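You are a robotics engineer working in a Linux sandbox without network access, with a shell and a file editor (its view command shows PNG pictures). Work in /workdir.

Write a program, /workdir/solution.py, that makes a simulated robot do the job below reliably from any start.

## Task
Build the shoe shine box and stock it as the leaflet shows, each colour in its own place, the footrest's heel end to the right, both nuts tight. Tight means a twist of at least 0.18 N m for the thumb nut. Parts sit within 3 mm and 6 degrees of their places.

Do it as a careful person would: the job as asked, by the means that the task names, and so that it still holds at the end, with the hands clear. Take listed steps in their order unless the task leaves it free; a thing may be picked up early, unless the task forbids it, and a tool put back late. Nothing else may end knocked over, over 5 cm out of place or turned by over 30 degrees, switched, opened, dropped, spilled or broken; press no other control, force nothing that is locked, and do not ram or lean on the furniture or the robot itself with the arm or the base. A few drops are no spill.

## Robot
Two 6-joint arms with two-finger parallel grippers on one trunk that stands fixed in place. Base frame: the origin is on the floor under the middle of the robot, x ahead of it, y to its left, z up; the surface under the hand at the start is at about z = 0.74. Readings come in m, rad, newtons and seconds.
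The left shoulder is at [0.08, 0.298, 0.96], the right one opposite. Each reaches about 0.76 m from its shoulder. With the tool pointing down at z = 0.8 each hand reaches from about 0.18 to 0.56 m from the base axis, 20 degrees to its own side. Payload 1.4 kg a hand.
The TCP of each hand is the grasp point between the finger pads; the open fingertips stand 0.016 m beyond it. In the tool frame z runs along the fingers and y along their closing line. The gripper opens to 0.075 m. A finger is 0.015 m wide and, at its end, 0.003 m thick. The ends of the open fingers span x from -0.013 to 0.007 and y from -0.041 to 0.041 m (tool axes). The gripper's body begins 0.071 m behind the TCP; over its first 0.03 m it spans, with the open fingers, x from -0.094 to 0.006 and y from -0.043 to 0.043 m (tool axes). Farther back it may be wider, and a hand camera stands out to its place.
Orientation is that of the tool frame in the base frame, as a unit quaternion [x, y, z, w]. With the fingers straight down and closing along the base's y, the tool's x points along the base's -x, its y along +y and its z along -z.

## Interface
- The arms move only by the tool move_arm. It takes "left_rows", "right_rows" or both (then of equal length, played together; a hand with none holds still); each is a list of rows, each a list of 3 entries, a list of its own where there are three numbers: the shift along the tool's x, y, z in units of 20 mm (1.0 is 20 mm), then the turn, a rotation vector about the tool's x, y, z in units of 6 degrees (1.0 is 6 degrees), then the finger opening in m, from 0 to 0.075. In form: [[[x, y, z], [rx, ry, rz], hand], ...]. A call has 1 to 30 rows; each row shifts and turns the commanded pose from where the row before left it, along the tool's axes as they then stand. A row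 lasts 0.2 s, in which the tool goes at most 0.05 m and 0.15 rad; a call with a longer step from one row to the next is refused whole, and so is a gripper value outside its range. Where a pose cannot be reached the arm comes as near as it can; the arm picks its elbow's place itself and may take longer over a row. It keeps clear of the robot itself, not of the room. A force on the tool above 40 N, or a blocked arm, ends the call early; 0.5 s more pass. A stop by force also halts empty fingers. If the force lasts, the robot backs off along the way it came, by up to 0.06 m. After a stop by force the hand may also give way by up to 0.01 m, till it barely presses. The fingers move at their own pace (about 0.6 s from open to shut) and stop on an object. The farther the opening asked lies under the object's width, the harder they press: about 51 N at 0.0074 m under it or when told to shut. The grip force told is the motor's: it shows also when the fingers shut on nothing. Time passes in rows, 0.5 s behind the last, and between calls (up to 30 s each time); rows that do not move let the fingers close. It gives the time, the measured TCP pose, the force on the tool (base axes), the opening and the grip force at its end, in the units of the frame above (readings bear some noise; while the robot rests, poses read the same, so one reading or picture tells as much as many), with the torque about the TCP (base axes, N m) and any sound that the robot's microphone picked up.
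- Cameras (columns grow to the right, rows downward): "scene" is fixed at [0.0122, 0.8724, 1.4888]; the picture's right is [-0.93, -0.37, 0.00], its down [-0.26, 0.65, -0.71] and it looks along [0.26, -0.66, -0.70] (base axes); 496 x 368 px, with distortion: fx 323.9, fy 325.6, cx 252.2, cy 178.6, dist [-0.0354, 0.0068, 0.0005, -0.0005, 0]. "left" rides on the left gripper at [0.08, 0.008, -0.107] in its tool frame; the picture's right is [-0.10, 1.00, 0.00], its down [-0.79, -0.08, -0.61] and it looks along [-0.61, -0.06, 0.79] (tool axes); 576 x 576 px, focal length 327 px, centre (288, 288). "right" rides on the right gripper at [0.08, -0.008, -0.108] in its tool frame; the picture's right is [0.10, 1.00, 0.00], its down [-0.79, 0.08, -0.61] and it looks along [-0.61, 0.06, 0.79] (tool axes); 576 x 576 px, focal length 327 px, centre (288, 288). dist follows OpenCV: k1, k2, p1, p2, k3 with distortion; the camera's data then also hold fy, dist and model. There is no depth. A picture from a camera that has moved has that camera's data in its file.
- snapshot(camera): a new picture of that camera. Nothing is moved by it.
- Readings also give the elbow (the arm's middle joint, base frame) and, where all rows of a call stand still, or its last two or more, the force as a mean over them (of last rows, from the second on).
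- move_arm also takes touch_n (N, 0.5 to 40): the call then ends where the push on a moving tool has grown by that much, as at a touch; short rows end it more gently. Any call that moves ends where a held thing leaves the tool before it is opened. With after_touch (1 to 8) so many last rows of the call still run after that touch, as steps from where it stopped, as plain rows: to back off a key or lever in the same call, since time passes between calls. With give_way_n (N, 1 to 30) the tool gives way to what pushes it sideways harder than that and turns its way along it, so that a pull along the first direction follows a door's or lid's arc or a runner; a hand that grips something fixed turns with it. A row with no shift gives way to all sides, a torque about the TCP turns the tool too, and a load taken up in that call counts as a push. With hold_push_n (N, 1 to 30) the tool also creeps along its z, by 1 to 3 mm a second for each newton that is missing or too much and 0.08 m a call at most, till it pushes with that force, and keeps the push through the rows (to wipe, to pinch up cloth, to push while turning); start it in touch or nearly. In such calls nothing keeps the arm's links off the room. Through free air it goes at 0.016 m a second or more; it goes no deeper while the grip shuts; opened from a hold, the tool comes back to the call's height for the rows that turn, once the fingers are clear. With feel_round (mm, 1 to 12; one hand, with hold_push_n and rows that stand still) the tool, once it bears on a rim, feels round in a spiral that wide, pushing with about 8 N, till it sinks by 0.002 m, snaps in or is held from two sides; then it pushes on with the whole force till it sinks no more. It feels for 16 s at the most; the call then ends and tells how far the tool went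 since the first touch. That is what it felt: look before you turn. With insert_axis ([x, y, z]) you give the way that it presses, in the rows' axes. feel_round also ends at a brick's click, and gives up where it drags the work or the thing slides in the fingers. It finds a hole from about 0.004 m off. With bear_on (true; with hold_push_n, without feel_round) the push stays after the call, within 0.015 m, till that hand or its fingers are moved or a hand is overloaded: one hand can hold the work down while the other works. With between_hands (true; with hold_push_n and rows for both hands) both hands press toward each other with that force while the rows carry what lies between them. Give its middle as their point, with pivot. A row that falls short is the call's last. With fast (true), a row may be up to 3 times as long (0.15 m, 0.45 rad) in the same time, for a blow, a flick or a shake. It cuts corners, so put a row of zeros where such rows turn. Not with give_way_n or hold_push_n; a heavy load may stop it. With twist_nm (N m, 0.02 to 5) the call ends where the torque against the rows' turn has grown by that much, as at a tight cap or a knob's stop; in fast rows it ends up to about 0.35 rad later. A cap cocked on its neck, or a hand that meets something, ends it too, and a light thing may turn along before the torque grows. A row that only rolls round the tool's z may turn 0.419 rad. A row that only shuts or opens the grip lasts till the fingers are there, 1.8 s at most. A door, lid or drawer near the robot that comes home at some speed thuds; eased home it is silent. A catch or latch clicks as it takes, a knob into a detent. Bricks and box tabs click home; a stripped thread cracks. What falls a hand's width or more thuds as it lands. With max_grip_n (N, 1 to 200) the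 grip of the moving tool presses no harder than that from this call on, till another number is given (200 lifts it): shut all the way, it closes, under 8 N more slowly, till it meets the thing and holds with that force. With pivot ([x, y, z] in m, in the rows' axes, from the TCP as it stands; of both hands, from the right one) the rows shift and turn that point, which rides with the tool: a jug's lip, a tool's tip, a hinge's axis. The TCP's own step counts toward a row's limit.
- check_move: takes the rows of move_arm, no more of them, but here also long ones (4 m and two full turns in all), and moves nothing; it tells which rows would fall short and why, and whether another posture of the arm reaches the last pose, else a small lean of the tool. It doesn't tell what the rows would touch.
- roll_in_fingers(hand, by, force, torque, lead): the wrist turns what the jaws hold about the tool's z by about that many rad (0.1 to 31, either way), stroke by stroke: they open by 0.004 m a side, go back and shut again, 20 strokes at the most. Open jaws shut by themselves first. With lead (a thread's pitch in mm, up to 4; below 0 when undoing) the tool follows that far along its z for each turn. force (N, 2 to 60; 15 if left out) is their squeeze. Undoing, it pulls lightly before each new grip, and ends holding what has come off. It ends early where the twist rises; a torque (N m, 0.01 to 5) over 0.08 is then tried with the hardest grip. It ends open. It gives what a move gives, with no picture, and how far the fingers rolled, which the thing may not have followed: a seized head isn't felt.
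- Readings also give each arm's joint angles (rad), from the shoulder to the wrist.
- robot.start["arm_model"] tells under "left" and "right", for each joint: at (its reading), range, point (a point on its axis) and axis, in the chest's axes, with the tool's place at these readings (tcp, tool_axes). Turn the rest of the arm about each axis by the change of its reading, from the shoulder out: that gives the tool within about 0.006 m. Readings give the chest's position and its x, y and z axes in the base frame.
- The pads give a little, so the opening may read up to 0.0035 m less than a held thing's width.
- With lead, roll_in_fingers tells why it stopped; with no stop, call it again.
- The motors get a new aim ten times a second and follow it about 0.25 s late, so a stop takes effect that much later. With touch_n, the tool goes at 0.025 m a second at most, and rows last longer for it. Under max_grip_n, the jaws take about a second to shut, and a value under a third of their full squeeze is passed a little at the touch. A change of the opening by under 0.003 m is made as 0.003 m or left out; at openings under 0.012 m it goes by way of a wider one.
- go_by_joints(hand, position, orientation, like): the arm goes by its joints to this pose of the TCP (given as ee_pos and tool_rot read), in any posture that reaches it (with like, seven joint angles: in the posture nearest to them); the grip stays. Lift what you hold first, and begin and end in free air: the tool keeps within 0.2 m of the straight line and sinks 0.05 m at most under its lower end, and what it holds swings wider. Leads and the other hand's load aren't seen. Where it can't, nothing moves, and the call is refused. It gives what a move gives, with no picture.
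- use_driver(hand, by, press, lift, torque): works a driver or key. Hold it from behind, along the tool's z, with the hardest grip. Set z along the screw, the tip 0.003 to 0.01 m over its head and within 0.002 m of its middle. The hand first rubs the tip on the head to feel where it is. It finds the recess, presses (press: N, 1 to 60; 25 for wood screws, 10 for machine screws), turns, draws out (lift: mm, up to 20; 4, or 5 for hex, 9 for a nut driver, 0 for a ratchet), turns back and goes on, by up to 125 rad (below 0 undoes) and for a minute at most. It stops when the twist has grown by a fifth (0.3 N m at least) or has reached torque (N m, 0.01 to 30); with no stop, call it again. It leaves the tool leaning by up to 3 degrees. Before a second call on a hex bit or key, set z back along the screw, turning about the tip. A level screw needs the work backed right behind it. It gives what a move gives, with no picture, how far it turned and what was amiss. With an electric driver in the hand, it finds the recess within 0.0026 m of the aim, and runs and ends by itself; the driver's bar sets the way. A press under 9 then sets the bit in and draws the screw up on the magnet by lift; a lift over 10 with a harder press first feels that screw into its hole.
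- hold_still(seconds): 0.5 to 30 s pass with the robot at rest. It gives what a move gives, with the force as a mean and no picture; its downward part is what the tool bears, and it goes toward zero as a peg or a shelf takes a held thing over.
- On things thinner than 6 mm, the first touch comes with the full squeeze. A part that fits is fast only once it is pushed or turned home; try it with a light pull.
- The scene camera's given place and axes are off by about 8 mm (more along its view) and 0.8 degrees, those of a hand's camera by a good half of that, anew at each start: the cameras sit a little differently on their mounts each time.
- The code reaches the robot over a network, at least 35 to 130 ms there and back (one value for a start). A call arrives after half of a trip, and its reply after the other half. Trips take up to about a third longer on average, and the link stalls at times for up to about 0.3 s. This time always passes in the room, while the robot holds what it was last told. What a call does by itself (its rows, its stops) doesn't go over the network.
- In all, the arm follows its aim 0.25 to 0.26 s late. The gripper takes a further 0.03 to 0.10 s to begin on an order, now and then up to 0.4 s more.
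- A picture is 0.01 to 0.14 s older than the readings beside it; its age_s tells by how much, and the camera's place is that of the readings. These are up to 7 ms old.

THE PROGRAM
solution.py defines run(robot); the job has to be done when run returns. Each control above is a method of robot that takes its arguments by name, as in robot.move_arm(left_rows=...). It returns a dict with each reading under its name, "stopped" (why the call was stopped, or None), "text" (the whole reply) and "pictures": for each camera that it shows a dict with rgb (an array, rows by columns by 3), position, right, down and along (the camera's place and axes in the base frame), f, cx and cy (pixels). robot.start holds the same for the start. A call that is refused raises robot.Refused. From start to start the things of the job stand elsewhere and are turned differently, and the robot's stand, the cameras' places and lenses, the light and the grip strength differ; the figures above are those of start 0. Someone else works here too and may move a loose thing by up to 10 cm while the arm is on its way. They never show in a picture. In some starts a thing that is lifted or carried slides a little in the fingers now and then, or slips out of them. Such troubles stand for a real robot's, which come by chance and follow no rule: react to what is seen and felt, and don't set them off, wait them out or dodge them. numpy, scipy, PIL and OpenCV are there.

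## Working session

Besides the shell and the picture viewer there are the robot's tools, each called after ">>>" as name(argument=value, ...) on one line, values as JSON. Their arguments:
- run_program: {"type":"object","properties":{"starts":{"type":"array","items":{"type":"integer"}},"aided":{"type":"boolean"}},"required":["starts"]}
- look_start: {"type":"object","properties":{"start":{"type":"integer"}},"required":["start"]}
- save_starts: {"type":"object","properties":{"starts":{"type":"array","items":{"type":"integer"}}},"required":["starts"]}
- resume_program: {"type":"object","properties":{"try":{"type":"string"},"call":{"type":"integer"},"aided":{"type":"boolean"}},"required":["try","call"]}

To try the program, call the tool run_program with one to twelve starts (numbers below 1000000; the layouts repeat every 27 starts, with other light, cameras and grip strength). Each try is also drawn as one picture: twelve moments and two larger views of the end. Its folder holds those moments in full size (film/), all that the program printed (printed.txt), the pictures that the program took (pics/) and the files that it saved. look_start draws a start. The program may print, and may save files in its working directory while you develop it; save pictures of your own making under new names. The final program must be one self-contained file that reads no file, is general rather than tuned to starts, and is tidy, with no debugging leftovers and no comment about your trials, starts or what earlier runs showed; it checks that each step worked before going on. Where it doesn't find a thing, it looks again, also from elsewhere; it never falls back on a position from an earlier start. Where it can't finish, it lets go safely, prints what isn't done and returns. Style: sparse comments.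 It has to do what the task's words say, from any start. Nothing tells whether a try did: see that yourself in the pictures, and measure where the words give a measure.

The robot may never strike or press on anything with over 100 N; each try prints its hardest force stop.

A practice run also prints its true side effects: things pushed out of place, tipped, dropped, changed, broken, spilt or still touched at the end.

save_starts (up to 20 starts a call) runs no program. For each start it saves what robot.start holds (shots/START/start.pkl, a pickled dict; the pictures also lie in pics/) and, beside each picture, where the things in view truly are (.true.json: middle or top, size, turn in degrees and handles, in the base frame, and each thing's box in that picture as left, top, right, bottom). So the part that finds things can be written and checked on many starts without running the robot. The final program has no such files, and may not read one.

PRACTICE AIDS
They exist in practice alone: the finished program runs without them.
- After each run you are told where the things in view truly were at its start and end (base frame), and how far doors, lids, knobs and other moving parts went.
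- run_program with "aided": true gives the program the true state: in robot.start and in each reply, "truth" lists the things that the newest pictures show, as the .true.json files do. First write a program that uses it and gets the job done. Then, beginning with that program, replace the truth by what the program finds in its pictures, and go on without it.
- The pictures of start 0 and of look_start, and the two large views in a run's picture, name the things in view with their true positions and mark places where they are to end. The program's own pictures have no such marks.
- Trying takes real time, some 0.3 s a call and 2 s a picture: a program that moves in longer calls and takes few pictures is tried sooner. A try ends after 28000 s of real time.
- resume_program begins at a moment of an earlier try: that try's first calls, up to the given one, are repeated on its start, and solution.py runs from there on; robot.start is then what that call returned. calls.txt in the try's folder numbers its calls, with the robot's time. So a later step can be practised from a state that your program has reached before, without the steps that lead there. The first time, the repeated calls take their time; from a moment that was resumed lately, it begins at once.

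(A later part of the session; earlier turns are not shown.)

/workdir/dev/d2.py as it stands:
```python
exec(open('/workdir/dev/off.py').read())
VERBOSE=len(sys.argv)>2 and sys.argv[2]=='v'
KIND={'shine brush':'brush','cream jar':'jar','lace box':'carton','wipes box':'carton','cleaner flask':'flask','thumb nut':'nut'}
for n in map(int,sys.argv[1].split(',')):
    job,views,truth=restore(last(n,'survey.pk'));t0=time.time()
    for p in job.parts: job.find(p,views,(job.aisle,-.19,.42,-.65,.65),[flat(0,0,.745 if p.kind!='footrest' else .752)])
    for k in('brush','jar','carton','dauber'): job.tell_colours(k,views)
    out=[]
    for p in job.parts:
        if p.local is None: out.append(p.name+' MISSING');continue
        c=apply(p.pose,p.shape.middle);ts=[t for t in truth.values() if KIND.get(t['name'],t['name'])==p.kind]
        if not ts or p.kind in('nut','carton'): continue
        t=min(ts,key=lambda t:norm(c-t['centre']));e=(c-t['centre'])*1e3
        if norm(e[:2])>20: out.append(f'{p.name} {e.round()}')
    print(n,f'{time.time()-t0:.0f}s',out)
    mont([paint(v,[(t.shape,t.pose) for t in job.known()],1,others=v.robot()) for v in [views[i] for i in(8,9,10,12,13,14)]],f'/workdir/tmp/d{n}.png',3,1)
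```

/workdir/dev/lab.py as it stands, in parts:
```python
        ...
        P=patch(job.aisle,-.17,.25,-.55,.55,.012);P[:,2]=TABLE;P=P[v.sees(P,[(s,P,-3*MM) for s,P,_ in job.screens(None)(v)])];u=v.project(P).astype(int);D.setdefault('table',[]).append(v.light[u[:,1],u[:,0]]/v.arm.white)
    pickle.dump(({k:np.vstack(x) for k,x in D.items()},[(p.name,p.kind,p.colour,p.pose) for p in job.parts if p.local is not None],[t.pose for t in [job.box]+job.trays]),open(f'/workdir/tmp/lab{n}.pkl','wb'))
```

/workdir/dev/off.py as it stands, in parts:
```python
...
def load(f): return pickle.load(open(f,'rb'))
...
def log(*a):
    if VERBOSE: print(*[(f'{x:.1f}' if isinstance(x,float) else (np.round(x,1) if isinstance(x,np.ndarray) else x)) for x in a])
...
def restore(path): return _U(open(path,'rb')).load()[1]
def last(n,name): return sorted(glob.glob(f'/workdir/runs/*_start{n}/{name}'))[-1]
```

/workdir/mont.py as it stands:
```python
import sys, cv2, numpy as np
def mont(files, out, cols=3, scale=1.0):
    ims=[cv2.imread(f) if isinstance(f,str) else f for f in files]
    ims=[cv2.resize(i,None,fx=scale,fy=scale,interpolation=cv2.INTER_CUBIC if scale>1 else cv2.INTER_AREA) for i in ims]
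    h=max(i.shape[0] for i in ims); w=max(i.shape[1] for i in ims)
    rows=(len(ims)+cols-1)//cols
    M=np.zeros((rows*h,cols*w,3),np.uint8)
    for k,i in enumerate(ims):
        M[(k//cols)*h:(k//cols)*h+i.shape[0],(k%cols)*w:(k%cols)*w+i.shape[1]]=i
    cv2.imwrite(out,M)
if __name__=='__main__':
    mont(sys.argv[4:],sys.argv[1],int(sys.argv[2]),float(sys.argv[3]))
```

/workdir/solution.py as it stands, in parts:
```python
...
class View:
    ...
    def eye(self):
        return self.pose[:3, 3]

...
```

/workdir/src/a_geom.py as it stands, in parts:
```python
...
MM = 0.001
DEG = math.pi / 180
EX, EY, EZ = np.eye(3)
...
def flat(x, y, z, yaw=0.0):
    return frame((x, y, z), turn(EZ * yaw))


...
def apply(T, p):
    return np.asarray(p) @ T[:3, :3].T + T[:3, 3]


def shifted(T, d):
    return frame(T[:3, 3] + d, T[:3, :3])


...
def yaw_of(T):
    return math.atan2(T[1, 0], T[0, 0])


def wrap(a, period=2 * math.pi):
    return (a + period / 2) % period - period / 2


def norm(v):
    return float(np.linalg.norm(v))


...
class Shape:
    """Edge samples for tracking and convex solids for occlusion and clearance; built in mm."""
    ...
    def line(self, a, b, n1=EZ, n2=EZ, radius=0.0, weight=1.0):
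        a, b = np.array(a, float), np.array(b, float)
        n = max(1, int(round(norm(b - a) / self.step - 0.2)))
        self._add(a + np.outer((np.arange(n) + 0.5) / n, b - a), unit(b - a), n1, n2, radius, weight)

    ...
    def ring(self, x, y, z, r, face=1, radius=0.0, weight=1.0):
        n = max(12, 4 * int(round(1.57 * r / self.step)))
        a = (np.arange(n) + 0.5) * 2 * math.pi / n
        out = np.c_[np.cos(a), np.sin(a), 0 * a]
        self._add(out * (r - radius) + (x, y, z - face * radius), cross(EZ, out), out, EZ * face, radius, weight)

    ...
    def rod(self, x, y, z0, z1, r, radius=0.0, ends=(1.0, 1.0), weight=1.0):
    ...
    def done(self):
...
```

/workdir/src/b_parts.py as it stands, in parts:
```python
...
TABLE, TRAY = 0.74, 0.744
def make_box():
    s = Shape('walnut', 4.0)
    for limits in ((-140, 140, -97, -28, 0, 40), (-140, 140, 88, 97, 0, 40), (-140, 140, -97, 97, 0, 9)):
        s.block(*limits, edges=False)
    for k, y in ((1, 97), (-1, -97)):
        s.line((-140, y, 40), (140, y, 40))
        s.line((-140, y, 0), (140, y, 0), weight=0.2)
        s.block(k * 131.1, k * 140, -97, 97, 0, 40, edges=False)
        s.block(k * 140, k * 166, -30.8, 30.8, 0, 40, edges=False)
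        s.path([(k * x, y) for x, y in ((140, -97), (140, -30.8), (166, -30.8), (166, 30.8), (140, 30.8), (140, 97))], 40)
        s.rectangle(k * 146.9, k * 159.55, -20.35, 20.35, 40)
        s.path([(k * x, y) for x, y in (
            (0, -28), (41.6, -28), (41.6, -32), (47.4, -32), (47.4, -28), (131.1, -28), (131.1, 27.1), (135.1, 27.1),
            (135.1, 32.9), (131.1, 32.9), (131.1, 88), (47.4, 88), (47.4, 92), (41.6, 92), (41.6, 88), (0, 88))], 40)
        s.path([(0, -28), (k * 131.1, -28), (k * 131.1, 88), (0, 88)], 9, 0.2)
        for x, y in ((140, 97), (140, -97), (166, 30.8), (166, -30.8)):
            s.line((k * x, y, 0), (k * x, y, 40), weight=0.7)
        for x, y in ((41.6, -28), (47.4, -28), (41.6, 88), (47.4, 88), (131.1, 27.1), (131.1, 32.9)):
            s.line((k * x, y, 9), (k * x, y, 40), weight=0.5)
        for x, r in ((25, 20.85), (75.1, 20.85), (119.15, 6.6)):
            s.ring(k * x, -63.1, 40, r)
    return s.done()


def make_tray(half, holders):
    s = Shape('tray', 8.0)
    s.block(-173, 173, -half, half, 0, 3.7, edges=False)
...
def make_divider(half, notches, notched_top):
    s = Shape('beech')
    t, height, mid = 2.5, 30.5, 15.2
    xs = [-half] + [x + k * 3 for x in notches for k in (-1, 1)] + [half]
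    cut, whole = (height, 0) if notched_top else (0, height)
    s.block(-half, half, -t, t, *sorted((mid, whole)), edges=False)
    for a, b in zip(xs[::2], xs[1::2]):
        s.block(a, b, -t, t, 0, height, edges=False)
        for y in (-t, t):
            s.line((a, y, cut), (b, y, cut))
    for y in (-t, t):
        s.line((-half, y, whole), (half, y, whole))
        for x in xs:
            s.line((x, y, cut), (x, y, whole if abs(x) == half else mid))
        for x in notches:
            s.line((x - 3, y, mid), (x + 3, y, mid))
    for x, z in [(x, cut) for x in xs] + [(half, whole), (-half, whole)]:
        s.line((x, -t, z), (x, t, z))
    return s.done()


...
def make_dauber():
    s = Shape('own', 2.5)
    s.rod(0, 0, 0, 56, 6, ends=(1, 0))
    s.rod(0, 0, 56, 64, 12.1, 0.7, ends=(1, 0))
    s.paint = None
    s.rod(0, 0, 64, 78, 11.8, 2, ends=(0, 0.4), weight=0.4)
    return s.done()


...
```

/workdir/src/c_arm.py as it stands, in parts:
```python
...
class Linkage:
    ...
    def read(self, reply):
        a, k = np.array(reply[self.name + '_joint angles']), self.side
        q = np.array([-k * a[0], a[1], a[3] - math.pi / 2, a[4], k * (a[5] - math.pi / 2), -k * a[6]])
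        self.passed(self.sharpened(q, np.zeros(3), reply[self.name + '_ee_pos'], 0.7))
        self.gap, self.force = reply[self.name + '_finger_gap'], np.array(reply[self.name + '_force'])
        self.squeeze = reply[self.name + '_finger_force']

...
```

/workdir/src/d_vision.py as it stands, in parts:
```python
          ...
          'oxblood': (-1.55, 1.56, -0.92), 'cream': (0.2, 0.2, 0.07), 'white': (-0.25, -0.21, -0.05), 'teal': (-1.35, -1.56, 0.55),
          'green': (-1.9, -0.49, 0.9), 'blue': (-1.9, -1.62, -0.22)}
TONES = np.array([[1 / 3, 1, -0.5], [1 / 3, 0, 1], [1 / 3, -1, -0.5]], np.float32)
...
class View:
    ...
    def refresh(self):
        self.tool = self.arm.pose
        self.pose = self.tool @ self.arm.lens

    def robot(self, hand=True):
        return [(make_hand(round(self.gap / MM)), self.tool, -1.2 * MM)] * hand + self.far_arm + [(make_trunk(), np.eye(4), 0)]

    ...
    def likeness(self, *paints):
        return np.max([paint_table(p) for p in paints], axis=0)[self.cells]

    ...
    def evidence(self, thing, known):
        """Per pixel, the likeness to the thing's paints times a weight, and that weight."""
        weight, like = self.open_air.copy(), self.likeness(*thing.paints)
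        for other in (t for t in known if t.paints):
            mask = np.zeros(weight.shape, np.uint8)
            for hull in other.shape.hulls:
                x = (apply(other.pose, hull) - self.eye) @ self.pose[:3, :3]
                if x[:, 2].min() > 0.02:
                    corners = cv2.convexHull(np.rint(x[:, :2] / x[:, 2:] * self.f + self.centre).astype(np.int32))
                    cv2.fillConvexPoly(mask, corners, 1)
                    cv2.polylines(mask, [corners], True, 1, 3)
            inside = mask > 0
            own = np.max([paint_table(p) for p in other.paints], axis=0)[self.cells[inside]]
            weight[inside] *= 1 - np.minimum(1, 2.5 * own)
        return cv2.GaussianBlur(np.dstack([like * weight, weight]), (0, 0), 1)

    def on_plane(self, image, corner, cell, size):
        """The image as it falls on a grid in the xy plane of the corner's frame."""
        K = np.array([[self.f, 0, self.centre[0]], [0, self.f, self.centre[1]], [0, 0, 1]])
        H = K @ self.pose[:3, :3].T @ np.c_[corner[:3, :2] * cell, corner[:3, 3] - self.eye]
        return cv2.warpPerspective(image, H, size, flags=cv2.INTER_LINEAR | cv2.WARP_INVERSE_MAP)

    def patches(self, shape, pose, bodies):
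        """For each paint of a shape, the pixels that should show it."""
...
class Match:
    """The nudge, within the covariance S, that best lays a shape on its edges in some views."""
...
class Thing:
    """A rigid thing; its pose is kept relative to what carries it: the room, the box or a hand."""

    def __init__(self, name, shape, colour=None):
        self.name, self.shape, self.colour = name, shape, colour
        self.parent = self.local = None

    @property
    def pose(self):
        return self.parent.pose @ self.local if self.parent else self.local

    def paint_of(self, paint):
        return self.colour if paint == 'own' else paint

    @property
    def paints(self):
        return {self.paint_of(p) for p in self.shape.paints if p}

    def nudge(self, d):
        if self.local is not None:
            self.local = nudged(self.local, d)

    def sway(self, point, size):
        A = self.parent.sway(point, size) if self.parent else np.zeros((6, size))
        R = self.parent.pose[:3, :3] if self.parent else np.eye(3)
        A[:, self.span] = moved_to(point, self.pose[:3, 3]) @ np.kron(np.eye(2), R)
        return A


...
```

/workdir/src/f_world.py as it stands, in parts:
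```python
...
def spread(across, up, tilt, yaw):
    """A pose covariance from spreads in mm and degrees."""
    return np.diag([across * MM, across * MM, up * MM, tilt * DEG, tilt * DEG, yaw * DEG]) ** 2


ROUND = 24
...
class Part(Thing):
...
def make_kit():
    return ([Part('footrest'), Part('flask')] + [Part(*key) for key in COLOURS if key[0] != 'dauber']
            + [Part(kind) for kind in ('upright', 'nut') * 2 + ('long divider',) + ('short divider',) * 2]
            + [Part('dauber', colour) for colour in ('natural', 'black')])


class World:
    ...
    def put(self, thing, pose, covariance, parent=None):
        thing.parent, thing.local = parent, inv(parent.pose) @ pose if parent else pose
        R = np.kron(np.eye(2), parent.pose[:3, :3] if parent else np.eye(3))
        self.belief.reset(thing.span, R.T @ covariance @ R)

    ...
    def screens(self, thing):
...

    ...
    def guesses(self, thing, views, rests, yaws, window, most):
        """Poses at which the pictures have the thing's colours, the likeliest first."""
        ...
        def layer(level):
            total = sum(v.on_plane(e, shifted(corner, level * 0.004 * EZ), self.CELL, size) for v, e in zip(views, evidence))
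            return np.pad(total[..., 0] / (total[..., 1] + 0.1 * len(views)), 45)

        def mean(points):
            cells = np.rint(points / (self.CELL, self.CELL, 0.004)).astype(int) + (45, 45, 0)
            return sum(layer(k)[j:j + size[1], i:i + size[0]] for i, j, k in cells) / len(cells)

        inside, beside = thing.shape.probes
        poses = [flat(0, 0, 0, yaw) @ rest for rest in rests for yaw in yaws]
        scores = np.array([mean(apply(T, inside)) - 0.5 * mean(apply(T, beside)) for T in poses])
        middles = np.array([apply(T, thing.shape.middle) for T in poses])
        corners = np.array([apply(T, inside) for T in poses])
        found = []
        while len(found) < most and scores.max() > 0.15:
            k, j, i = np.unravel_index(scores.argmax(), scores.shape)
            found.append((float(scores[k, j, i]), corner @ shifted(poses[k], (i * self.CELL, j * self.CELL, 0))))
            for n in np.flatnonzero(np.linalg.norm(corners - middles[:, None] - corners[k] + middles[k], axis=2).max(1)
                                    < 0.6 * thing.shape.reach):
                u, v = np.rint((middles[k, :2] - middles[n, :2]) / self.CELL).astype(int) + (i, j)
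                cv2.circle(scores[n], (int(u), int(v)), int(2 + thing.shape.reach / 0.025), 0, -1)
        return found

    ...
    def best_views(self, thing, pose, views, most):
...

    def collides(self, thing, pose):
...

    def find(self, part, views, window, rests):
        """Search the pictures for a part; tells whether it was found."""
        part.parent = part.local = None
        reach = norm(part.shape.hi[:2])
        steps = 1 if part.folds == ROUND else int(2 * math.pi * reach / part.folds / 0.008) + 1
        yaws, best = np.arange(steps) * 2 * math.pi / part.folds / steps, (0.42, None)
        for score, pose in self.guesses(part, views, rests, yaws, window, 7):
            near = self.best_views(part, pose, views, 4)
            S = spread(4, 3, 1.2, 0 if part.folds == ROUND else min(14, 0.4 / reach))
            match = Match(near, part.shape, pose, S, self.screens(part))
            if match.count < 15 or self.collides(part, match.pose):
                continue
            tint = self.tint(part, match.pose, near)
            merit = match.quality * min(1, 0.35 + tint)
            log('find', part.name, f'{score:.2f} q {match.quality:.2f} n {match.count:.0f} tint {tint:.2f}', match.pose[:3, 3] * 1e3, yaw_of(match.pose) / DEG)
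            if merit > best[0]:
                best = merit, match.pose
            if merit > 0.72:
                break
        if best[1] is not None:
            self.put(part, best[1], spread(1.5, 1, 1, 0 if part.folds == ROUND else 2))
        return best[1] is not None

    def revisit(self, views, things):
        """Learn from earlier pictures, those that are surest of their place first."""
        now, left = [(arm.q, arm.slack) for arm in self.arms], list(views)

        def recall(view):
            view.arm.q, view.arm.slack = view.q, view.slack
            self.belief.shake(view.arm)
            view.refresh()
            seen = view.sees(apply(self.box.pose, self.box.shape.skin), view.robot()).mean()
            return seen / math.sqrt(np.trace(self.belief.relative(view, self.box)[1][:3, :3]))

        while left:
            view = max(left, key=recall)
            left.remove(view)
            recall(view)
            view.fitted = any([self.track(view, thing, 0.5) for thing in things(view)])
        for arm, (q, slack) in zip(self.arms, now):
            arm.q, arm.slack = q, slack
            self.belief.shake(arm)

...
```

View /workdir/tmp/a.png

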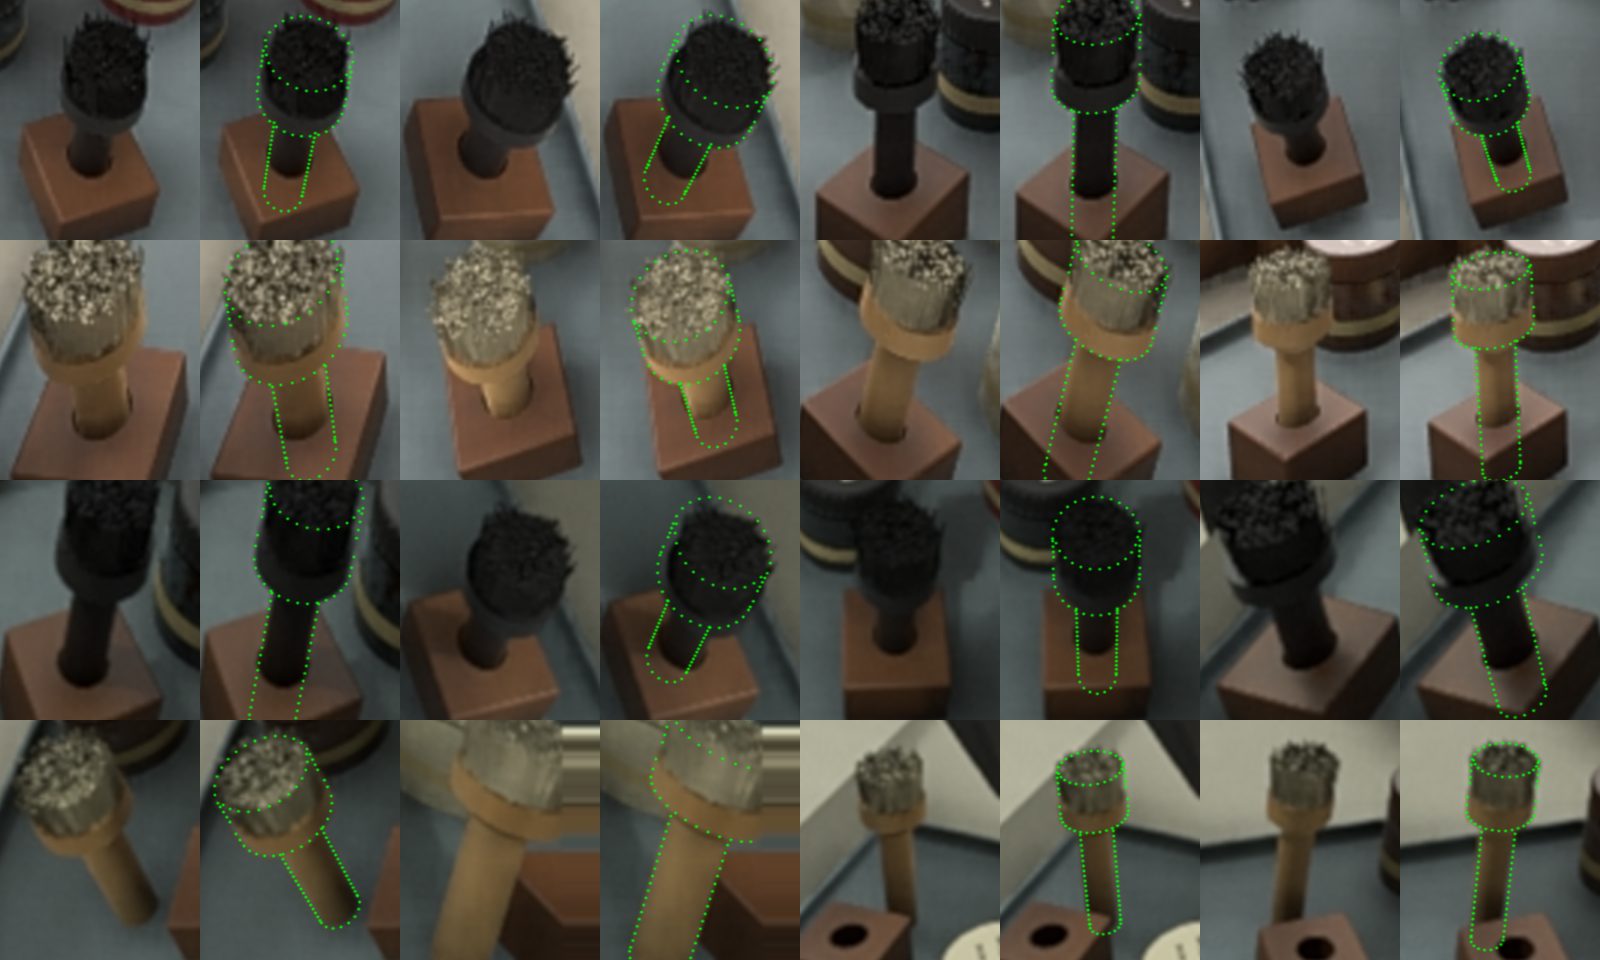

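```bash
cd /workdir; export OMP_NUM_THREADS=1 OPENBLAS_NUM_THREADS=1; python3 - <<'E'
s=open('src/b_parts.py').read()
s=s.replace("""    s = Shape('own', 2.5)
    s.rod(0, 0, 0, 56, 6, ends=(1, 0))
    s.rod(0, 0, 56, 64, 12.1, 0.7, ends=(1, 0))
    s.paint = None
    s.rod(0, 0, 64, 78, 11.8, 2, ends=(0, 0.4), weight=0.4)
""","""    s = Shape(None, 2.5)
    s.rod(0, 0, 0, 24, 6, ends=(1, 0))
    s.paint = 'own'
    s.rod(0, 0, 24, 56, 6, ends=(0, 0))
    s.rod(0, 0, 56, 64, 12.1, 0.7, ends=(1, 0))
    s.paint = 'tuft'
    s.rod(0, 0, 64, 78, 11.2, 2, ends=(0, 0.2), weight=0.3)
""")
s=s.replace("s.line((a, y, cut), (b, y, cut))","s.line((a, y, cut), (b, y, cut), weight=0.6)")
s=s.replace("s.line((-half, y, whole), (half, y, whole))","s.line((-half, y, whole), (half, y, whole), weight=0.6)")
s=s.replace("s.line((x, y, cut), (x, y, whole if abs(x) == half else mid))","s.line((x, y, cut), (x, y, whole if abs(x) == half else mid), weight=1.5)")
s=s.replace("s.line((x, -t, z), (x, t, z))","s.line((x, -t, z), (x, t, z), weight=2)")
open('src/b_parts.py','w').write(s)
s=open('src/d_vision.py').read()
s=s.replace("""        return self.colour if paint == 'own' else paint
""","""        return {'own': self.colour, 'tuft': 'bristle' if self.colour == 'beech' else 'black'}.get(paint, paint)
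""")
s=s.replace("'blue': (-1.9, -1.62, -0.22)}","'blue': (-1.9, -1.62, -0.22), 'bristle': (-1.2, 0.45, 0.09)}")
open('src/d_vision.py','w').write(s)
E
cat > tmp/s.py <<'E'
exec(open('/workdir/dev/off.py').read())
def feat(c):
    l=np.log(c+.015);return np.stack([l.mean(-1),l[...,0]-l[...,2],l[...,1]-(l[...,0]+l[...,2])/2],-1)
for n in (26,7,0,25):
  job,views,truth=restore(last(n,'survey.pk'));L=load(f'/workdir/tmp/lab{n}.pkl')[1]
  for c in('black','natural'):
    T=[T for a,k,_,T in L if a==c+' dauber'][0];p=Part('dauber',c);D={}
    for v in job.best_views(p,T,views,5):
        for k,px in v.patches(p.shape,T,job.screens(p)(v)): D.setdefault(k,[]).append(np.c_[feat(v.light[px]/v.arm.white),v.likeness(p.paint_of(k))[px]])
    print(n,c,*[(str(k),np.median(np.vstack(x),0)) for k,x in D.items()])
E
python3 tmp/s.py
```

```text
26 black ('own', array([-3.28,  0.02, -0.02,  0.94], dtype=float32)) ('tuft', array([-3.57, -0.06, -0.02,  0.99], dtype=float32))
26 natural ('own', array([-1.53,  1.09,  0.12,  0.99], dtype=float32)) ('tuft', array([-1.18,  0.35,  0.11,  0.98], dtype=float32))
7 black ('own', array([-3.58, -0.  , -0.01,  0.98], dtype=float32)) ('tuft', array([-3.65, -0.06,  0.01,  0.99], dtype=float32))
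7 natural ('own', array([-1.49,  1.16,  0.15,  0.99], dtype=float32)) ('tuft', array([-1.36,  0.41,  0.14,  0.98], dtype=float32))
0 black ('own', array([-3.1 , -0.12, -0.04,  0.99], dtype=float32)) ('tuft', array([-3.16, -0.18, -0.03,  0.99], dtype=float32))
0 natural ('own', array([-0.99,  1.02,  0.11,  0.99], dtype=float32)) ('tuft', array([-0.73,  0.3 ,  0.1 ,  0.89], dtype=float32))
25 black ('own', array([-3.47,  0.03, -0.02,  0.98], dtype=float32)) ('tuft', array([-3.71, -0.04, -0.02,  0.99], dtype=float32))
25 natural ('own', array([-1.57,  1.09,  0.1 ,  0.99], dtype=float32)) ('tuft', array([-1.13,  0.34,  0.1 ,  0.97], dtype=float32))
```

```bash
cd /workdir; export OMP_NUM_THREADS=1 OPENBLAS_NUM_THREADS=1; python3 - <<'E'
s=open('src/f_world.py').read()
a=s.index("    def find(self, part");b=s.index("    def revisit")
s=s[:a]+'''    def find(self, part, views, window, rests):
        """Search the pictures for a part; tells whether it was found."""
        part.parent = part.local = None
        reach = norm(part.shape.hi[:2])
        steps = 1 if part.folds == ROUND else 2 * int(math.pi * reach / part.folds / 0.008) + 2
        yaws, best = np.arange(steps) * 2 * math.pi / part.folds / steps, (0.3, 0, None)
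        for score, pose in self.guesses(part, views, rests, yaws, window, 10):
            if score < best[1] * best[0] + 0.02:
                break
            near = self.best_views(part, pose, views, 4)
            S = spread(4, 2.5, 1.2, 0 if part.folds == ROUND else min(14, 0.4 / reach))
            match = Match(near, part.shape, pose, S, self.screens(part))
            if match.count < 15 or self.collides(part, match.pose):
                continue
            tint = self.tint(part, match.pose, near)
            merit = match.quality * tint * (0.8 + 0.4 * score)
            log('find', part.name, f'{score:.2f} q {match.quality:.2f} n {match.count:.0f} tint {tint:.2f} m {merit:.2f}', match.pose[:3, 3] * 1e3, yaw_of(match.pose) / DEG)
            if merit > best[0]:
                best = merit, score, match.pose
        if best[2] is not None:
            self.put(part, best[2], spread(1.5, 1, 1, 0 if part.folds == ROUND else 2))
        return best[2] is not None

'''+s[b:]
open('src/f_world.py','w').write(s)
s=open('dev/d2.py').read()
s=s.replace("t0=time.time()\n","t0=time.time()\n    for p,f in zip(job.parts,make_kit()): p.shape=f.shape\n",1)
open('dev/d2.py','w').write(s)
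E
(python3 dev/d2.py 0,7 v > tmp/o1.txt & python3 dev/d2.py 25,26 v > tmp/o2.txt; wait); grep -hE "^[0-9]" tmp/o1.txt tmp/o2.txt; grep find tmp/o1.txt | head -60 | cut -c6-
```

```text
0 38s []
7 35s []
25 47s []
26 37s []
footrest 0.40 q 0.56 n 1371 tint 0.52 m 0.28 [297.3 450.6 754. ] -164.2
footrest 0.39 q 0.77 n 1384 tint 0.70 m 0.51 [297.2 450.5 754. ] 15.8
footrest 0.35 q 0.49 n 1362 tint 0.44 m 0.20 [257.6 439.4 753.7] 15.9
footrest 0.34 q 0.53 n 1272 tint 0.61 m 0.30 [219.3 428.4 754. ] -164.2
footrest 0.33 q 0.20 n 1618 tint 0.19 m 0.03 [ 359.6 -177.2  750.8] 23.8
footrest 0.33 q 0.24 n 1556 tint 0.34 m 0.08 [ 436.8 -138.4  751.2] -154.7
footrest 0.33 q 0.49 n 1238 tint 0.49 m 0.22 [212.2 426.4 754.3] 16.0
footrest 0.32 q 0.23 n 1542 tint 0.12 m 0.02 [ 358.8 -181.2  752.6] 148.9
footrest 0.32 q 0.50 n 1278 tint 0.43 m 0.20 [335.4 461.5 753.5] -164.1
footrest 0.31 q 0.22 n 1502 tint 0.11 m 0.02 [ 351.3 -215.4  751.1] -1.0
flask 0.50 q 0.64 n 579 tint 0.78 m 0.50 [ 550.6 -187.8  745.2] 11.6
flask 0.49 q 0.64 n 579 tint 0.78 m 0.50 [ 550.6 -187.8  745.2] -168.4
flask 0.48 q 0.40 n 582 tint 0.70 m 0.28 [ 550.2 -186.2  744.9] 65.6
flask 0.43 q 0.37 n 508 tint 0.73 m 0.26 [ 558.1 -192.2  744.4] 66.9
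flask 0.43 q 0.64 n 543 tint 0.83 m 0.51 [ 551.5 -186.6  745. ] -167.9
flask 0.42 q 0.64 n 579 tint 0.78 m 0.49 [ 550.5 -187.8  745.2] 11.5
flask 0.41 q 0.63 n 579 tint 0.78 m 0.47 [ 550.  -187.9  745.3] -168.2
flask 0.41 q 0.32 n 585 tint 0.51 m 0.16 [ 525.  -178.3  744.5] 105.6
flask 0.40 q 0.34 n 534 tint 0.67 m 0.22 [ 579.7 -181.8  746. ] 12.0
flask 0.39 q 0.34 n 434 tint 0.71 m 0.23 [ 559.8 -196.1  741.2] 174.9
black brush 0.55 q 0.76 n 392 tint 0.75 m 0.59 [ 465.5 -121.1  744.4] 40.1
black brush 0.50 q 0.28 n 383 tint 0.73 m 0.21 [ 464.5 -120.8  745.6] 95.3
black brush 0.49 q 0.37 n 385 tint 0.77 m 0.29 [ 460.  -123.8  745.2] -144.1
black brush 0.46 q 0.42 n 397 tint 0.58 m 0.24 [ 464.2 -142.1  744.2] 129.6
black brush 0.45 q 0.51 n 397 tint 0.71 m 0.35 [ 462.1 -124.4  744.5] 40.2
black brush 0.45 q 0.29 n 383 tint 0.61 m 0.18 [ 477.3 -134.6  747.8] -171.2
black brush 0.44 q 0.21 n 352 tint 0.74 m 0.15 [ 448.8 -117.   743.6] 82.5
black brush 0.43 q 0.32 n 362 tint 0.67 m 0.21 [ 481.5 -120.6  742.9] 75.9
black brush 0.42 q 0.75 n 391 tint 0.76 m 0.55 [ 465.8 -121.   744.3] 40.4
black brush 0.42 q 0.29 n 386 tint 0.65 m 0.18 [ 462.3 -138.1  744.2] 179.4
brown brush 0.56 q 0.76 n 396 tint 0.83 m 0.65 [ 444.1 -210.4  745.1] -168.4
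brown brush 0.56 q 0.76 n 396 tint 0.83 m 0.65 [ 444.1 -210.4  745.1] 11.5
brown brush 0.50 q 0.24 n 395 tint 0.75 m 0.18 [ 442.5 -209.7  745.4] 63.2
brown brush 0.50 q 0.23 n 390 tint 0.71 m 0.16 [ 445.  -205.4  746. ] 133.2
brown brush 0.45 q 0.74 n 396 tint 0.80 m 0.58 [ 444.3 -210.4  745. ] -168.8
brown brush 0.45 q 0.24 n 397 tint 0.57 m 0.13 [ 417.8 -199.5  744.6] 119.7
brown brush 0.45 q 0.51 n 396 tint 0.77 m 0.39 [ 453.9 -208.6  745.2] 11.7
brown brush 0.44 q 0.72 n 396 tint 0.79 m 0.56 [ 444.  -210.2  745. ] 10.9
brown brush 0.43 q 0.45 n 396 tint 0.76 m 0.34 [ 433.9 -212.6  745.2] -168.4
brown brush 0.43 q 0.37 n 370 tint 0.63 m 0.22 [ 465.2 -215.9  741.4] 101.6
natural brush 0.60 q 0.75 n 383 tint 0.92 m 0.71 [393.5 -27.1 744. ] -177.9
natural brush 0.56 q 0.75 n 382 tint 0.92 m 0.70 [393.6 -27.4 744. ] 2.1
natural brush 0.52 q 0.28 n 393 tint 0.73 m 0.21 [392.5 -28.2 744.5] 125.3
natural brush 0.51 q 0.75 n 382 tint 0.92 m 0.69 [393.7 -27.2 743.8] 2.3
natural brush 0.47 q 0.75 n 382 tint 0.92 m 0.68 [393.5 -27.3 744. ] -177.9
natural brush 0.47 q 0.37 n 374 tint 0.62 m 0.23 [406.7 -27.2 745.3] 86.9
natural brush 0.46 q 0.50 n 357 tint 0.89 m 0.44 [400.7 -27.  743.4] -178.0
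natural brush 0.46 q 0.41 n 386 tint 0.60 m 0.24 [380.4 -42.6 744.1] 92.4
natural brush 0.46 q 0.74 n 357 tint 0.92 m 0.67 [394.  -27.2 743.8] 2.1
blue carton 0.55 q 0.85 n 757 tint 0.90 m 0.78 [729.8 -86.2 740.9] 105.0
blue carton 0.48 q 0.44 n 756 tint 0.80 m 0.35 [712.1 -84.5 743.2] 64.3
blue carton 0.45 q 0.66 n 757 tint 0.88 m 0.57 [725.4 -86.5 742.3] 102.9
blue carton 0.45 q 0.39 n 731 tint 0.70 m 0.27 [695.3 -90.2 746.5] 151.7
blue carton 0.45 q 0.40 n 725 tint 0.84 m 0.33 [729.5 -84.8 739.2] 168.2
green carton 0.57 q 0.86 n 674 tint 0.90 m 0.80 [516.  -16.2 743.9] -168.2
green carton 0.56 q 0.84 n 650 tint 0.90 m 0.77 [516.  -16.2 744. ] 11.9
green carton 0.50 q 0.41 n 714 tint 0.73 m 0.30 [513.8 -12.9 749.8] 79.1
green carton 0.49 q 0.42 n 689 tint 0.71 m 0.30 [517.1 -10.7 745.1] 135.3
green carton 0.49 q 0.86 n 672 tint 0.90 m 0.77 [516.  -16.2 743.9] 11.8
green carton 0.48 q 0.86 n 675 tint 0.90 m 0.77 [515.9 -16.1 744. ] -168.2
```

```bash
cd /workdir; export OMP_NUM_THREADS=1 OPENBLAS_NUM_THREADS=1; python3 - <<'E'
s=open('src/f_world.py').read()
s=s.replace("""            total = sum(v.on_plane(e, shifted(corner, level * 0.004 * EZ), self.CELL, size) for v, e in zip(views, evidence))
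            return np.pad(total[..., 0] / (total[..., 1] + 0.1 * len(views)), 45)
""","""            total = sum(v.on_plane(e, shifted(corner, level * 0.004 * EZ), self.CELL, size) for v, e in zip(views, evidence))
            return np.pad(np.exp((total[..., 0] - 0.08 * len(views)) / (total[..., 1] + 0.05 * len(views))) - 0.2, 45)
""")
s=s.replace("mean(apply(T, inside)) - 0.5 * mean(apply(T, beside))","mean(apply(T, inside)) - 0.8 * mean(apply(T, beside))")
s=s.replace("""        corners = np.array([apply(T, inside) for T in poses])
""","""        corners = np.array([apply(T, inside) for T in poses]) - middles[:, None]
""")
s=s.replace("""            for n in np.flatnonzero(np.linalg.norm(corners - middles[:, None] - corners[k] + middles[k], axis=2).max(1)
                                    < 0.6 * thing.shape.reach):
""","""            apart = [np.linalg.norm(corners - corners[k] * (s, s, 1), axis=2).max(1) for s in (1, -1)[:1 + (thing.folds > 1)]]
            for n in np.flatnonzero(np.min(apart, 0) < 0.5 * thing.shape.reach):
""")
s=s.replace("scores.max() > 0.15","scores.max() > 0.06")
open('src/f_world.py','w').write(s)
s=open('src/d_vision.py').read()
s=s.replace('''        """Per pixel, the likeness to the thing's paints times a weight, and that weight."""''','''        """Per pixel, the logarithm of its likeness to the thing's paints times a weight, and that weight."""''')
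s=s.replace("""        return cv2.GaussianBlur(np.dstack([like * weight, weight]), (0, 0), 1)
""","""        return np.dstack([np.log(0.2 + cv2.GaussianBlur(like, (0, 0), 1.2)) * weight, weight])
""")
s=s.replace('''the room, the box or a hand."""

''','''the room, the box or a hand."""

    folds = 1

''')
open('src/d_vision.py','w').write(s)
E
cat > tmp/sum.py <<'E'
import sys,collections
for f in sys.argv[1:]:
    rows=[];out=[]
    def flush():
        if rows:
            k=max(range(len(rows)),key=lambda i:rows[i][2]-.03*(i>0));ms=[r[2] for r in rows if abs(r[3]-rows[k][3])+abs(r[4]-rows[k][4])>12]
            out.append(f'{rows[0][0][:9]}#{k}/{len(rows)} {rows[k][1]:.2f} {rows[k][2]:.2f}>{max(ms,default=0):.2f}');rows.clear()
    for l in open(f):
        if l.startswith('find'):
            w=l.replace('[',' ').replace(']',' ').split();i=w.index('q');name=''.join(x[:4] for x in w[1:i-1]);sc=float(w[i-1]);j=w.index('m')
            if rows and(rows[-1][0]!=name or sc>rows[-1][1]): flush()
            rows.append((name,sc,float(w[j+1]),float(w[j+2]),float(w[j+3])))
        elif l[0].isdigit(): flush();print(l.strip(),' | '.join(out));out=[]
E
(python3 dev/d2.py 0,7 v > tmp/o1.txt & python3 dev/d2.py 25,26 v > tmp/o2.txt; wait); python3 tmp/sum.py tmp/o1.txt tmp/o2.txt
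```

```text
0 37s [] foot#1/10 0.29 0.49>0.29 | flas#3/10 0.35 0.50>0.25 | blacbrus#0/10 0.49 0.57>0.25 | browbrus#0/10 0.51 0.63>0.28 | natubrus#0/5 0.55 0.70>0.24 | bluecart#0/3 0.44 0.74>0.34 | greecart#0/5 0.49 0.77>0.41 | blacjar#0/3 0.39 0.52>0.18 | browjar#0/2 0.33 0.44>0.24 | oxbljar#0/1 0.52 0.70>0.00 | neutjar#0/5 0.28 0.32>0.09 | upri#0/2 0.32 0.69>0.65 | nut#0/1 0.56 0.89>0.00 | upri#0/8 0.30 0.64>0.11 | nut#0/1 0.49 0.79>0.00 | longdivi#1/9 0.36 0.62>0.50 | shordivi#0/6 0.46 0.75>0.63 | natudaub#0/1 0.46 0.63>0.00 | blacdaub#0/1 0.56 0.60>0.00
7 32s [] foot#0/10 0.38 0.57>0.21 | flas#0/10 0.35 0.40>0.14 | blacbrus#0/8 0.55 0.65>0.24 | browbrus#0/10 0.53 0.57>0.25 | natubrus#0/2 0.59 0.81>0.00 | bluecart#0/3 0.52 0.80>0.21 | greecart#0/5 0.53 0.73>0.00 | blacjar#0/1 0.42 0.42>0.00 | browjar#0/4 0.38 0.54>0.27 | oxbljar#0/1 0.50 0.52>0.00 | neutjar#0/1 0.48 0.63>0.00 | upri#0/3 0.40 0.67>0.67 | nut#0/2 0.58 0.71>0.70 | upri#0/2 0.40 0.67>0.06 | nut#0/1 0.56 0.70>0.00 | longdivi#0/5 0.52 0.67>0.45 | shordivi#0/5 0.55 0.78>0.67 | natudaub#0/1 0.50 0.75>0.00 | blacdaub#0/1 0.47 0.47>0.00
25 41s [] foot#0/10 0.32 0.44>0.18 | flas#0/10 0.34 0.45>0.18 | blacbrus#0/6 0.55 0.66>0.25 | browbrus#0/10 0.49 0.53>0.19 | natubrus#0/1 0.59 0.83>0.00 | bluecart#0/10 0.49 0.59>0.28 | greecart#0/10 0.48 0.65>0.46 | blacjar#0/1 0.39 0.50>0.00 | browjar#0/2 0.34 0.52>0.18 | oxbljar#0/1 0.46 0.57>0.00 | neutjar#0/1 0.48 0.48>0.00 | upri#0/10 0.37 0.66>0.56 | nut#0/2 0.63 0.73>0.71 | upri#0/10 0.36 0.56>0.12 | nut#0/1 0.61 0.71>0.00 | longdivi#0/7 0.49 0.62>0.48 | shordivi#0/4 0.54 0.65>0.64 | shordivi#0/3 0.46 0.64>0.46 | natudaub#0/1 0.50 0.71>0.00 | blacdaub#0/1 0.47 0.41>0.00
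26 37s [] foot#0/10 0.35 0.58>0.25 | flas#0/10 0.32 0.51>0.17 | blacbrus#0/10 0.45 0.64>0.30 | browbrus#0/8 0.47 0.65>0.25 | natubrus#0/3 0.57 0.76>0.00 | bluecart#0/6 0.36 0.74>0.30 | greecart#0/10 0.44 0.62>0.39 | blacjar#0/1 0.35 0.47>0.00 | browjar#0/5 0.36 0.49>0.30 | oxbljar#0/1 0.54 0.64>0.00 | neutjar#0/7 0.41 0.44>0.21 | upri#0/10 0.39 0.67>0.64 | nut#0/2 0.66 0.89>0.85 | upri#0/10 0.35 0.72>0.13 | nut#0/1 0.64 0.85>0.00 | longdivi#0/6 0.49 0.68>0.51 | shordivi#0/2 0.61 0.83>0.76 | natudaub#0/1 0.47 0.73>0.00 | blacdaub#0/1 0.50 0.64>0.00
```

```bash
cd /workdir; export OMP_NUM_THREADS=1 OPENBLAS_NUM_THREADS=1; sed -i 's/merit = match.quality \* tint \* (0.8/merit = match.quality * tint ** 0.75 * (0.8/; s/yaws, window, 10):/yaws, window, 7):/; s/if score < best\[1\] \* best\[0\] + 0.02:/if score < best[1] * (best[0] + 0.15):/' src/f_world.py
cat > tmp/s.py <<'E'
exec(open('/workdir/dev/off.py').read())
for n in map(int,sys.argv[1:]):
    job,views,truth=restore(last(n,'survey.pk'));B=job.box.pose;out=[];t0=time.time()
    for t in job.things: t.local=None
    for a in job.arms: a.errors[:]=a.USUAL
    for v in views[:8]:
        v.arm.q,v.arm.slack=v.q,v.slack;v.refresh();r=[]
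        for sc,pose in job.guesses(job.box,[v],[flat(0,0,TABLE)],np.arange(36)*10*DEG,(np.eye(4),.2,.8,-.4,.4),3):
            m=Match([v],job.box.shape,pose,spread(12,14,3,5),lambda v:v.robot());r.append(f'{sc:.2f} {wrap(yaw_of(pose)-yaw_of(B))/DEG:.0f} q{m.quality:.2f} n{m.count:.0f}')
        print(n,v.arm.name,r)
    print(time.time()-t0)
E
python3 tmp/s.py 0 7 > tmp/o1.txt & python3 tmp/s.py 25 26; wait; cat tmp/o1.txt
```

```text
25 left ['0.39 30 q0.42 n677', '0.37 -10 q0.83 n751', '0.34 -180 q0.55 n752']
25 left ['0.39 -40 q0.35 n730', '0.37 -40 q0.32 n738', '0.36 140 q0.40 n569']
25 left ['0.37 150 q0.59 n720', '0.33 -40 q0.50 n686', '0.32 130 q0.46 n718']
25 left ['0.30 -180 q0.57 n648', '0.29 100 q0.47 n683', '0.29 -120 q0.45 n623']
25 right ['0.40 0 q0.94 n759', '0.39 -180 q0.45 n758', '0.34 -10 q0.48 n735']
25 right ['0.40 160 q0.36 n751', '0.37 0 q0.93 n752', '0.36 -180 q0.49 n752']
25 right ['0.35 -180 q0.63 n670', '0.33 60 q0.34 n717', '0.32 -80 q0.36 n679']
25 right ['0.32 -130 q0.43 n698', '0.31 -180 q0.49 n728', '0.30 -40 q0.37 n598']
5.436057806015015
26 left ['0.35 -12 q0.87 n751', '0.34 168 q0.38 n751', '0.34 128 q0.35 n716']
26 left ['0.43 -122 q0.26 n747', '0.43 58 q0.29 n566', '0.39 78 q0.30 n573']
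26 left ['0.36 -32 q0.36 n714', '0.34 168 q0.46 n742', '0.34 -12 q0.83 n739']
26 left ['0.23 -152 q0.26 n452', '0.22 -62 q0.16 n438', '0.22 88 q0.23 n478']
26 right ['0.37 -172 q0.61 n754', '0.37 -2 q0.93 n754', '0.34 138 q0.27 n752']
26 right ['0.44 -2 q0.94 n753', '0.38 -122 q0.32 n717', '0.38 178 q0.41 n706']
26 right ['0.34 168 q0.44 n606', '0.33 -2 q0.92 n687', '0.32 138 q0.29 n541']
26 right ['0.32 -2 q0.93 n751', '0.31 138 q0.33 n721', '0.30 -2 q0.71 n751']
4.697882652282715
0 left ['0.44 133 q0.39 n755', '0.41 -27 q0.37 n754', '0.40 -27 q0.40 n755']
0 left ['0.40 13 q0.44 n708', '0.36 -27 q0.36 n752', '0.36 153 q0.33 n635']
0 left ['0.45 -177 q0.40 n713', '0.42 173 q0.46 n715', '0.40 -27 q0.44 n732']
0 left ['0.44 3 q0.92 n752', '0.43 3 q0.60 n752', '0.41 153 q0.37 n753']
0 right ['0.34 -37 q0.33 n654', '0.32 -87 q0.37 n708', '0.32 133 q0.30 n758']
0 right ['0.34 83 q0.37 n616', '0.30 -57 q0.29 n502', '0.29 73 q0.35 n451']
0 right ['0.27 -47 q0.41 n748', '0.27 -177 q0.45 n750', '0.26 -27 q0.37 n754']
0 right ['0.31 -177 q0.47 n616', '0.28 -47 q0.50 n584', '0.26 3 q0.71 n593']
5.449071168899536
7 left ['0.39 -121 q0.30 n730', '0.38 69 q0.30 n752', '0.36 -21 q0.38 n751']
7 left ['0.39 149 q0.38 n749', '0.38 -21 q0.84 n751', '0.37 129 q0.35 n754']
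7 left ['0.42 -1 q0.85 n655', '0.41 179 q0.52 n676', '0.36 139 q0.38 n624']
7 left ['0.47 179 q0.48 n618', '0.35 179 q0.33 n643', '0.34 -121 q0.16 n566']
7 right ['0.34 -21 q0.46 n752', '0.33 149 q0.35 n752', '0.31 -61 q0.38 n751']
7 right ['0.41 -11 q0.82 n753', '0.36 149 q0.32 n751', '0.36 -81 q0.29 n740']
7 right ['0.33 89 q0.42 n736', '0.32 159 q0.32 n750', '0.30 -51 q0.33 n464']
7 right ['0.31 -31 q0.46 n645', '0.30 149 q0.44 n735', '0.30 -21 q0.54 n737']
5.17212176322937
```

```bash
cd /workdir; export OMP_NUM_THREADS=1 OPENBLAS_NUM_THREADS=1; python3 - <<'E'
s=open('src/b_parts.py').read()
s=s.replace("""            s.ring(k * x, -63.1, 40, r)
    return s.done()
""","""            s.ring(k * x, -63.1, 40, r)
    quarters = ([(x, y) for x in (30, 85, 115, 138) for y in (25, 70, 95)] + [(160, 15)],
                [(x, y) for x in (30, 90, 140) for y in (115, 135)] + [(x, y) for x in (165, 185) for y in (60, 100)] + [(190, 15)])
    s.probes = [np.array([(i * x, j * y, 22) for x, y in q for i in (1, -1) for j in (1, -1)]) * MM for q in quarters]
    return s.done()
""")
open('src/b_parts.py','w').write(s)
s=open('tmp/s.py').read()
s=s.replace("    for t in job.things","    job.box.shape=make_box()\n    for t in job.things").replace("np.arange(36)*10*DEG","np.arange(30)*6*DEG").replace(".4,.4),3):",".4,.4),1):\n          for pose in(pose,pose@flat(0,0,0,np.pi)):")
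open('tmp/s.py','w').write(s)
E
sed -i 's/np.pad(np.exp((total\[..., 0\] - 0.08 \* len(views)) \/ (total\[..., 1\] + 0.05 \* len(views))) - 0.2, 45)/np.pad(np.exp((total[..., 0] - 0.06 * len(views)) \/ (total[..., 1] + 0.05 * len(views))) - 0.2, 50)/; s/(45, 45, 0)/(50, 50, 0)/' src/f_world.py
python3 tmp/s.py 0 7 > tmp/o1.txt & python3 tmp/s.py 25 26; wait; cat tmp/o1.txt
```

```text
25 left ['0.61 -8 q0.90 n753', '0.61 172 q0.61 n751']
25 left ['0.51 -8 q0.67 n443', '0.51 172 q0.44 n539']
25 left ['0.55 -14 q0.69 n655', '0.55 166 q0.64 n622']
25 left ['0.54 -8 q0.64 n639', '0.54 172 q0.54 n644']
25 right ['0.67 -2 q0.94 n759', '0.67 178 q0.47 n759']
25 right ['0.75 -2 q0.93 n752', '0.75 178 q0.56 n752']
25 right ['0.50 -2 q0.94 n661', '0.50 178 q0.63 n670']
25 right ['0.45 -2 q0.46 n751', '0.45 178 q0.51 n749']
3.9667270183563232
26 left ['0.53 -4 q0.87 n751', '0.53 176 q0.53 n750']
26 left ['0.54 74 q0.27 n575', '0.54 -106 q0.24 n683']
26 left ['0.65 2 q0.84 n739', '0.65 -178 q0.54 n737']
26 left ['0.33 -4 q0.75 n301', '0.33 176 q0.52 n291']
26 right ['0.64 2 q0.93 n754', '0.64 -178 q0.61 n754']
26 right ['0.64 2 q0.94 n753', '0.64 -178 q0.58 n752']
26 right ['0.52 -4 q0.92 n687', '0.52 176 q0.54 n666']
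26 right ['0.53 -4 q0.93 n751', '0.53 176 q0.57 n750']
3.5225186347961426
0 left ['0.65 175 q0.56 n738', '0.65 -5 q0.96 n656']
0 left ['0.61 -179 q0.45 n746', '0.61 1 q0.94 n697']
0 left ['0.71 -179 q0.59 n722', '0.71 1 q0.90 n734']
0 left ['0.76 175 q0.54 n742', '0.76 -5 q0.91 n752']
0 right ['0.44 163 q0.38 n614', '0.44 -17 q0.63 n513']
0 right ['0.35 -179 q0.47 n325', '0.35 1 q0.90 n290']
0 right ['0.48 175 q0.48 n749', '0.48 -5 q0.64 n749']
0 right ['0.38 157 q0.46 n709', '0.38 -23 q0.43 n560']
3.9334237575531006
7 left ['0.52 179 q0.53 n750', '0.52 -1 q0.87 n750']
7 left ['0.64 179 q0.50 n751', '0.64 -1 q0.88 n751']
7 left ['0.55 173 q0.52 n674', '0.55 -7 q0.86 n654']
7 left ['0.58 179 q0.49 n619', '0.58 -1 q0.92 n505']
7 right ['0.56 179 q0.48 n753', '0.56 -1 q0.78 n753']
7 right ['0.63 173 q0.53 n753', '0.63 -7 q0.82 n753']
7 right ['0.43 179 q0.45 n625', '0.43 -1 q0.83 n592']
7 right ['0.44 161 q0.43 n739', '0.44 -19 q0.77 n726']
3.687079668045044
```

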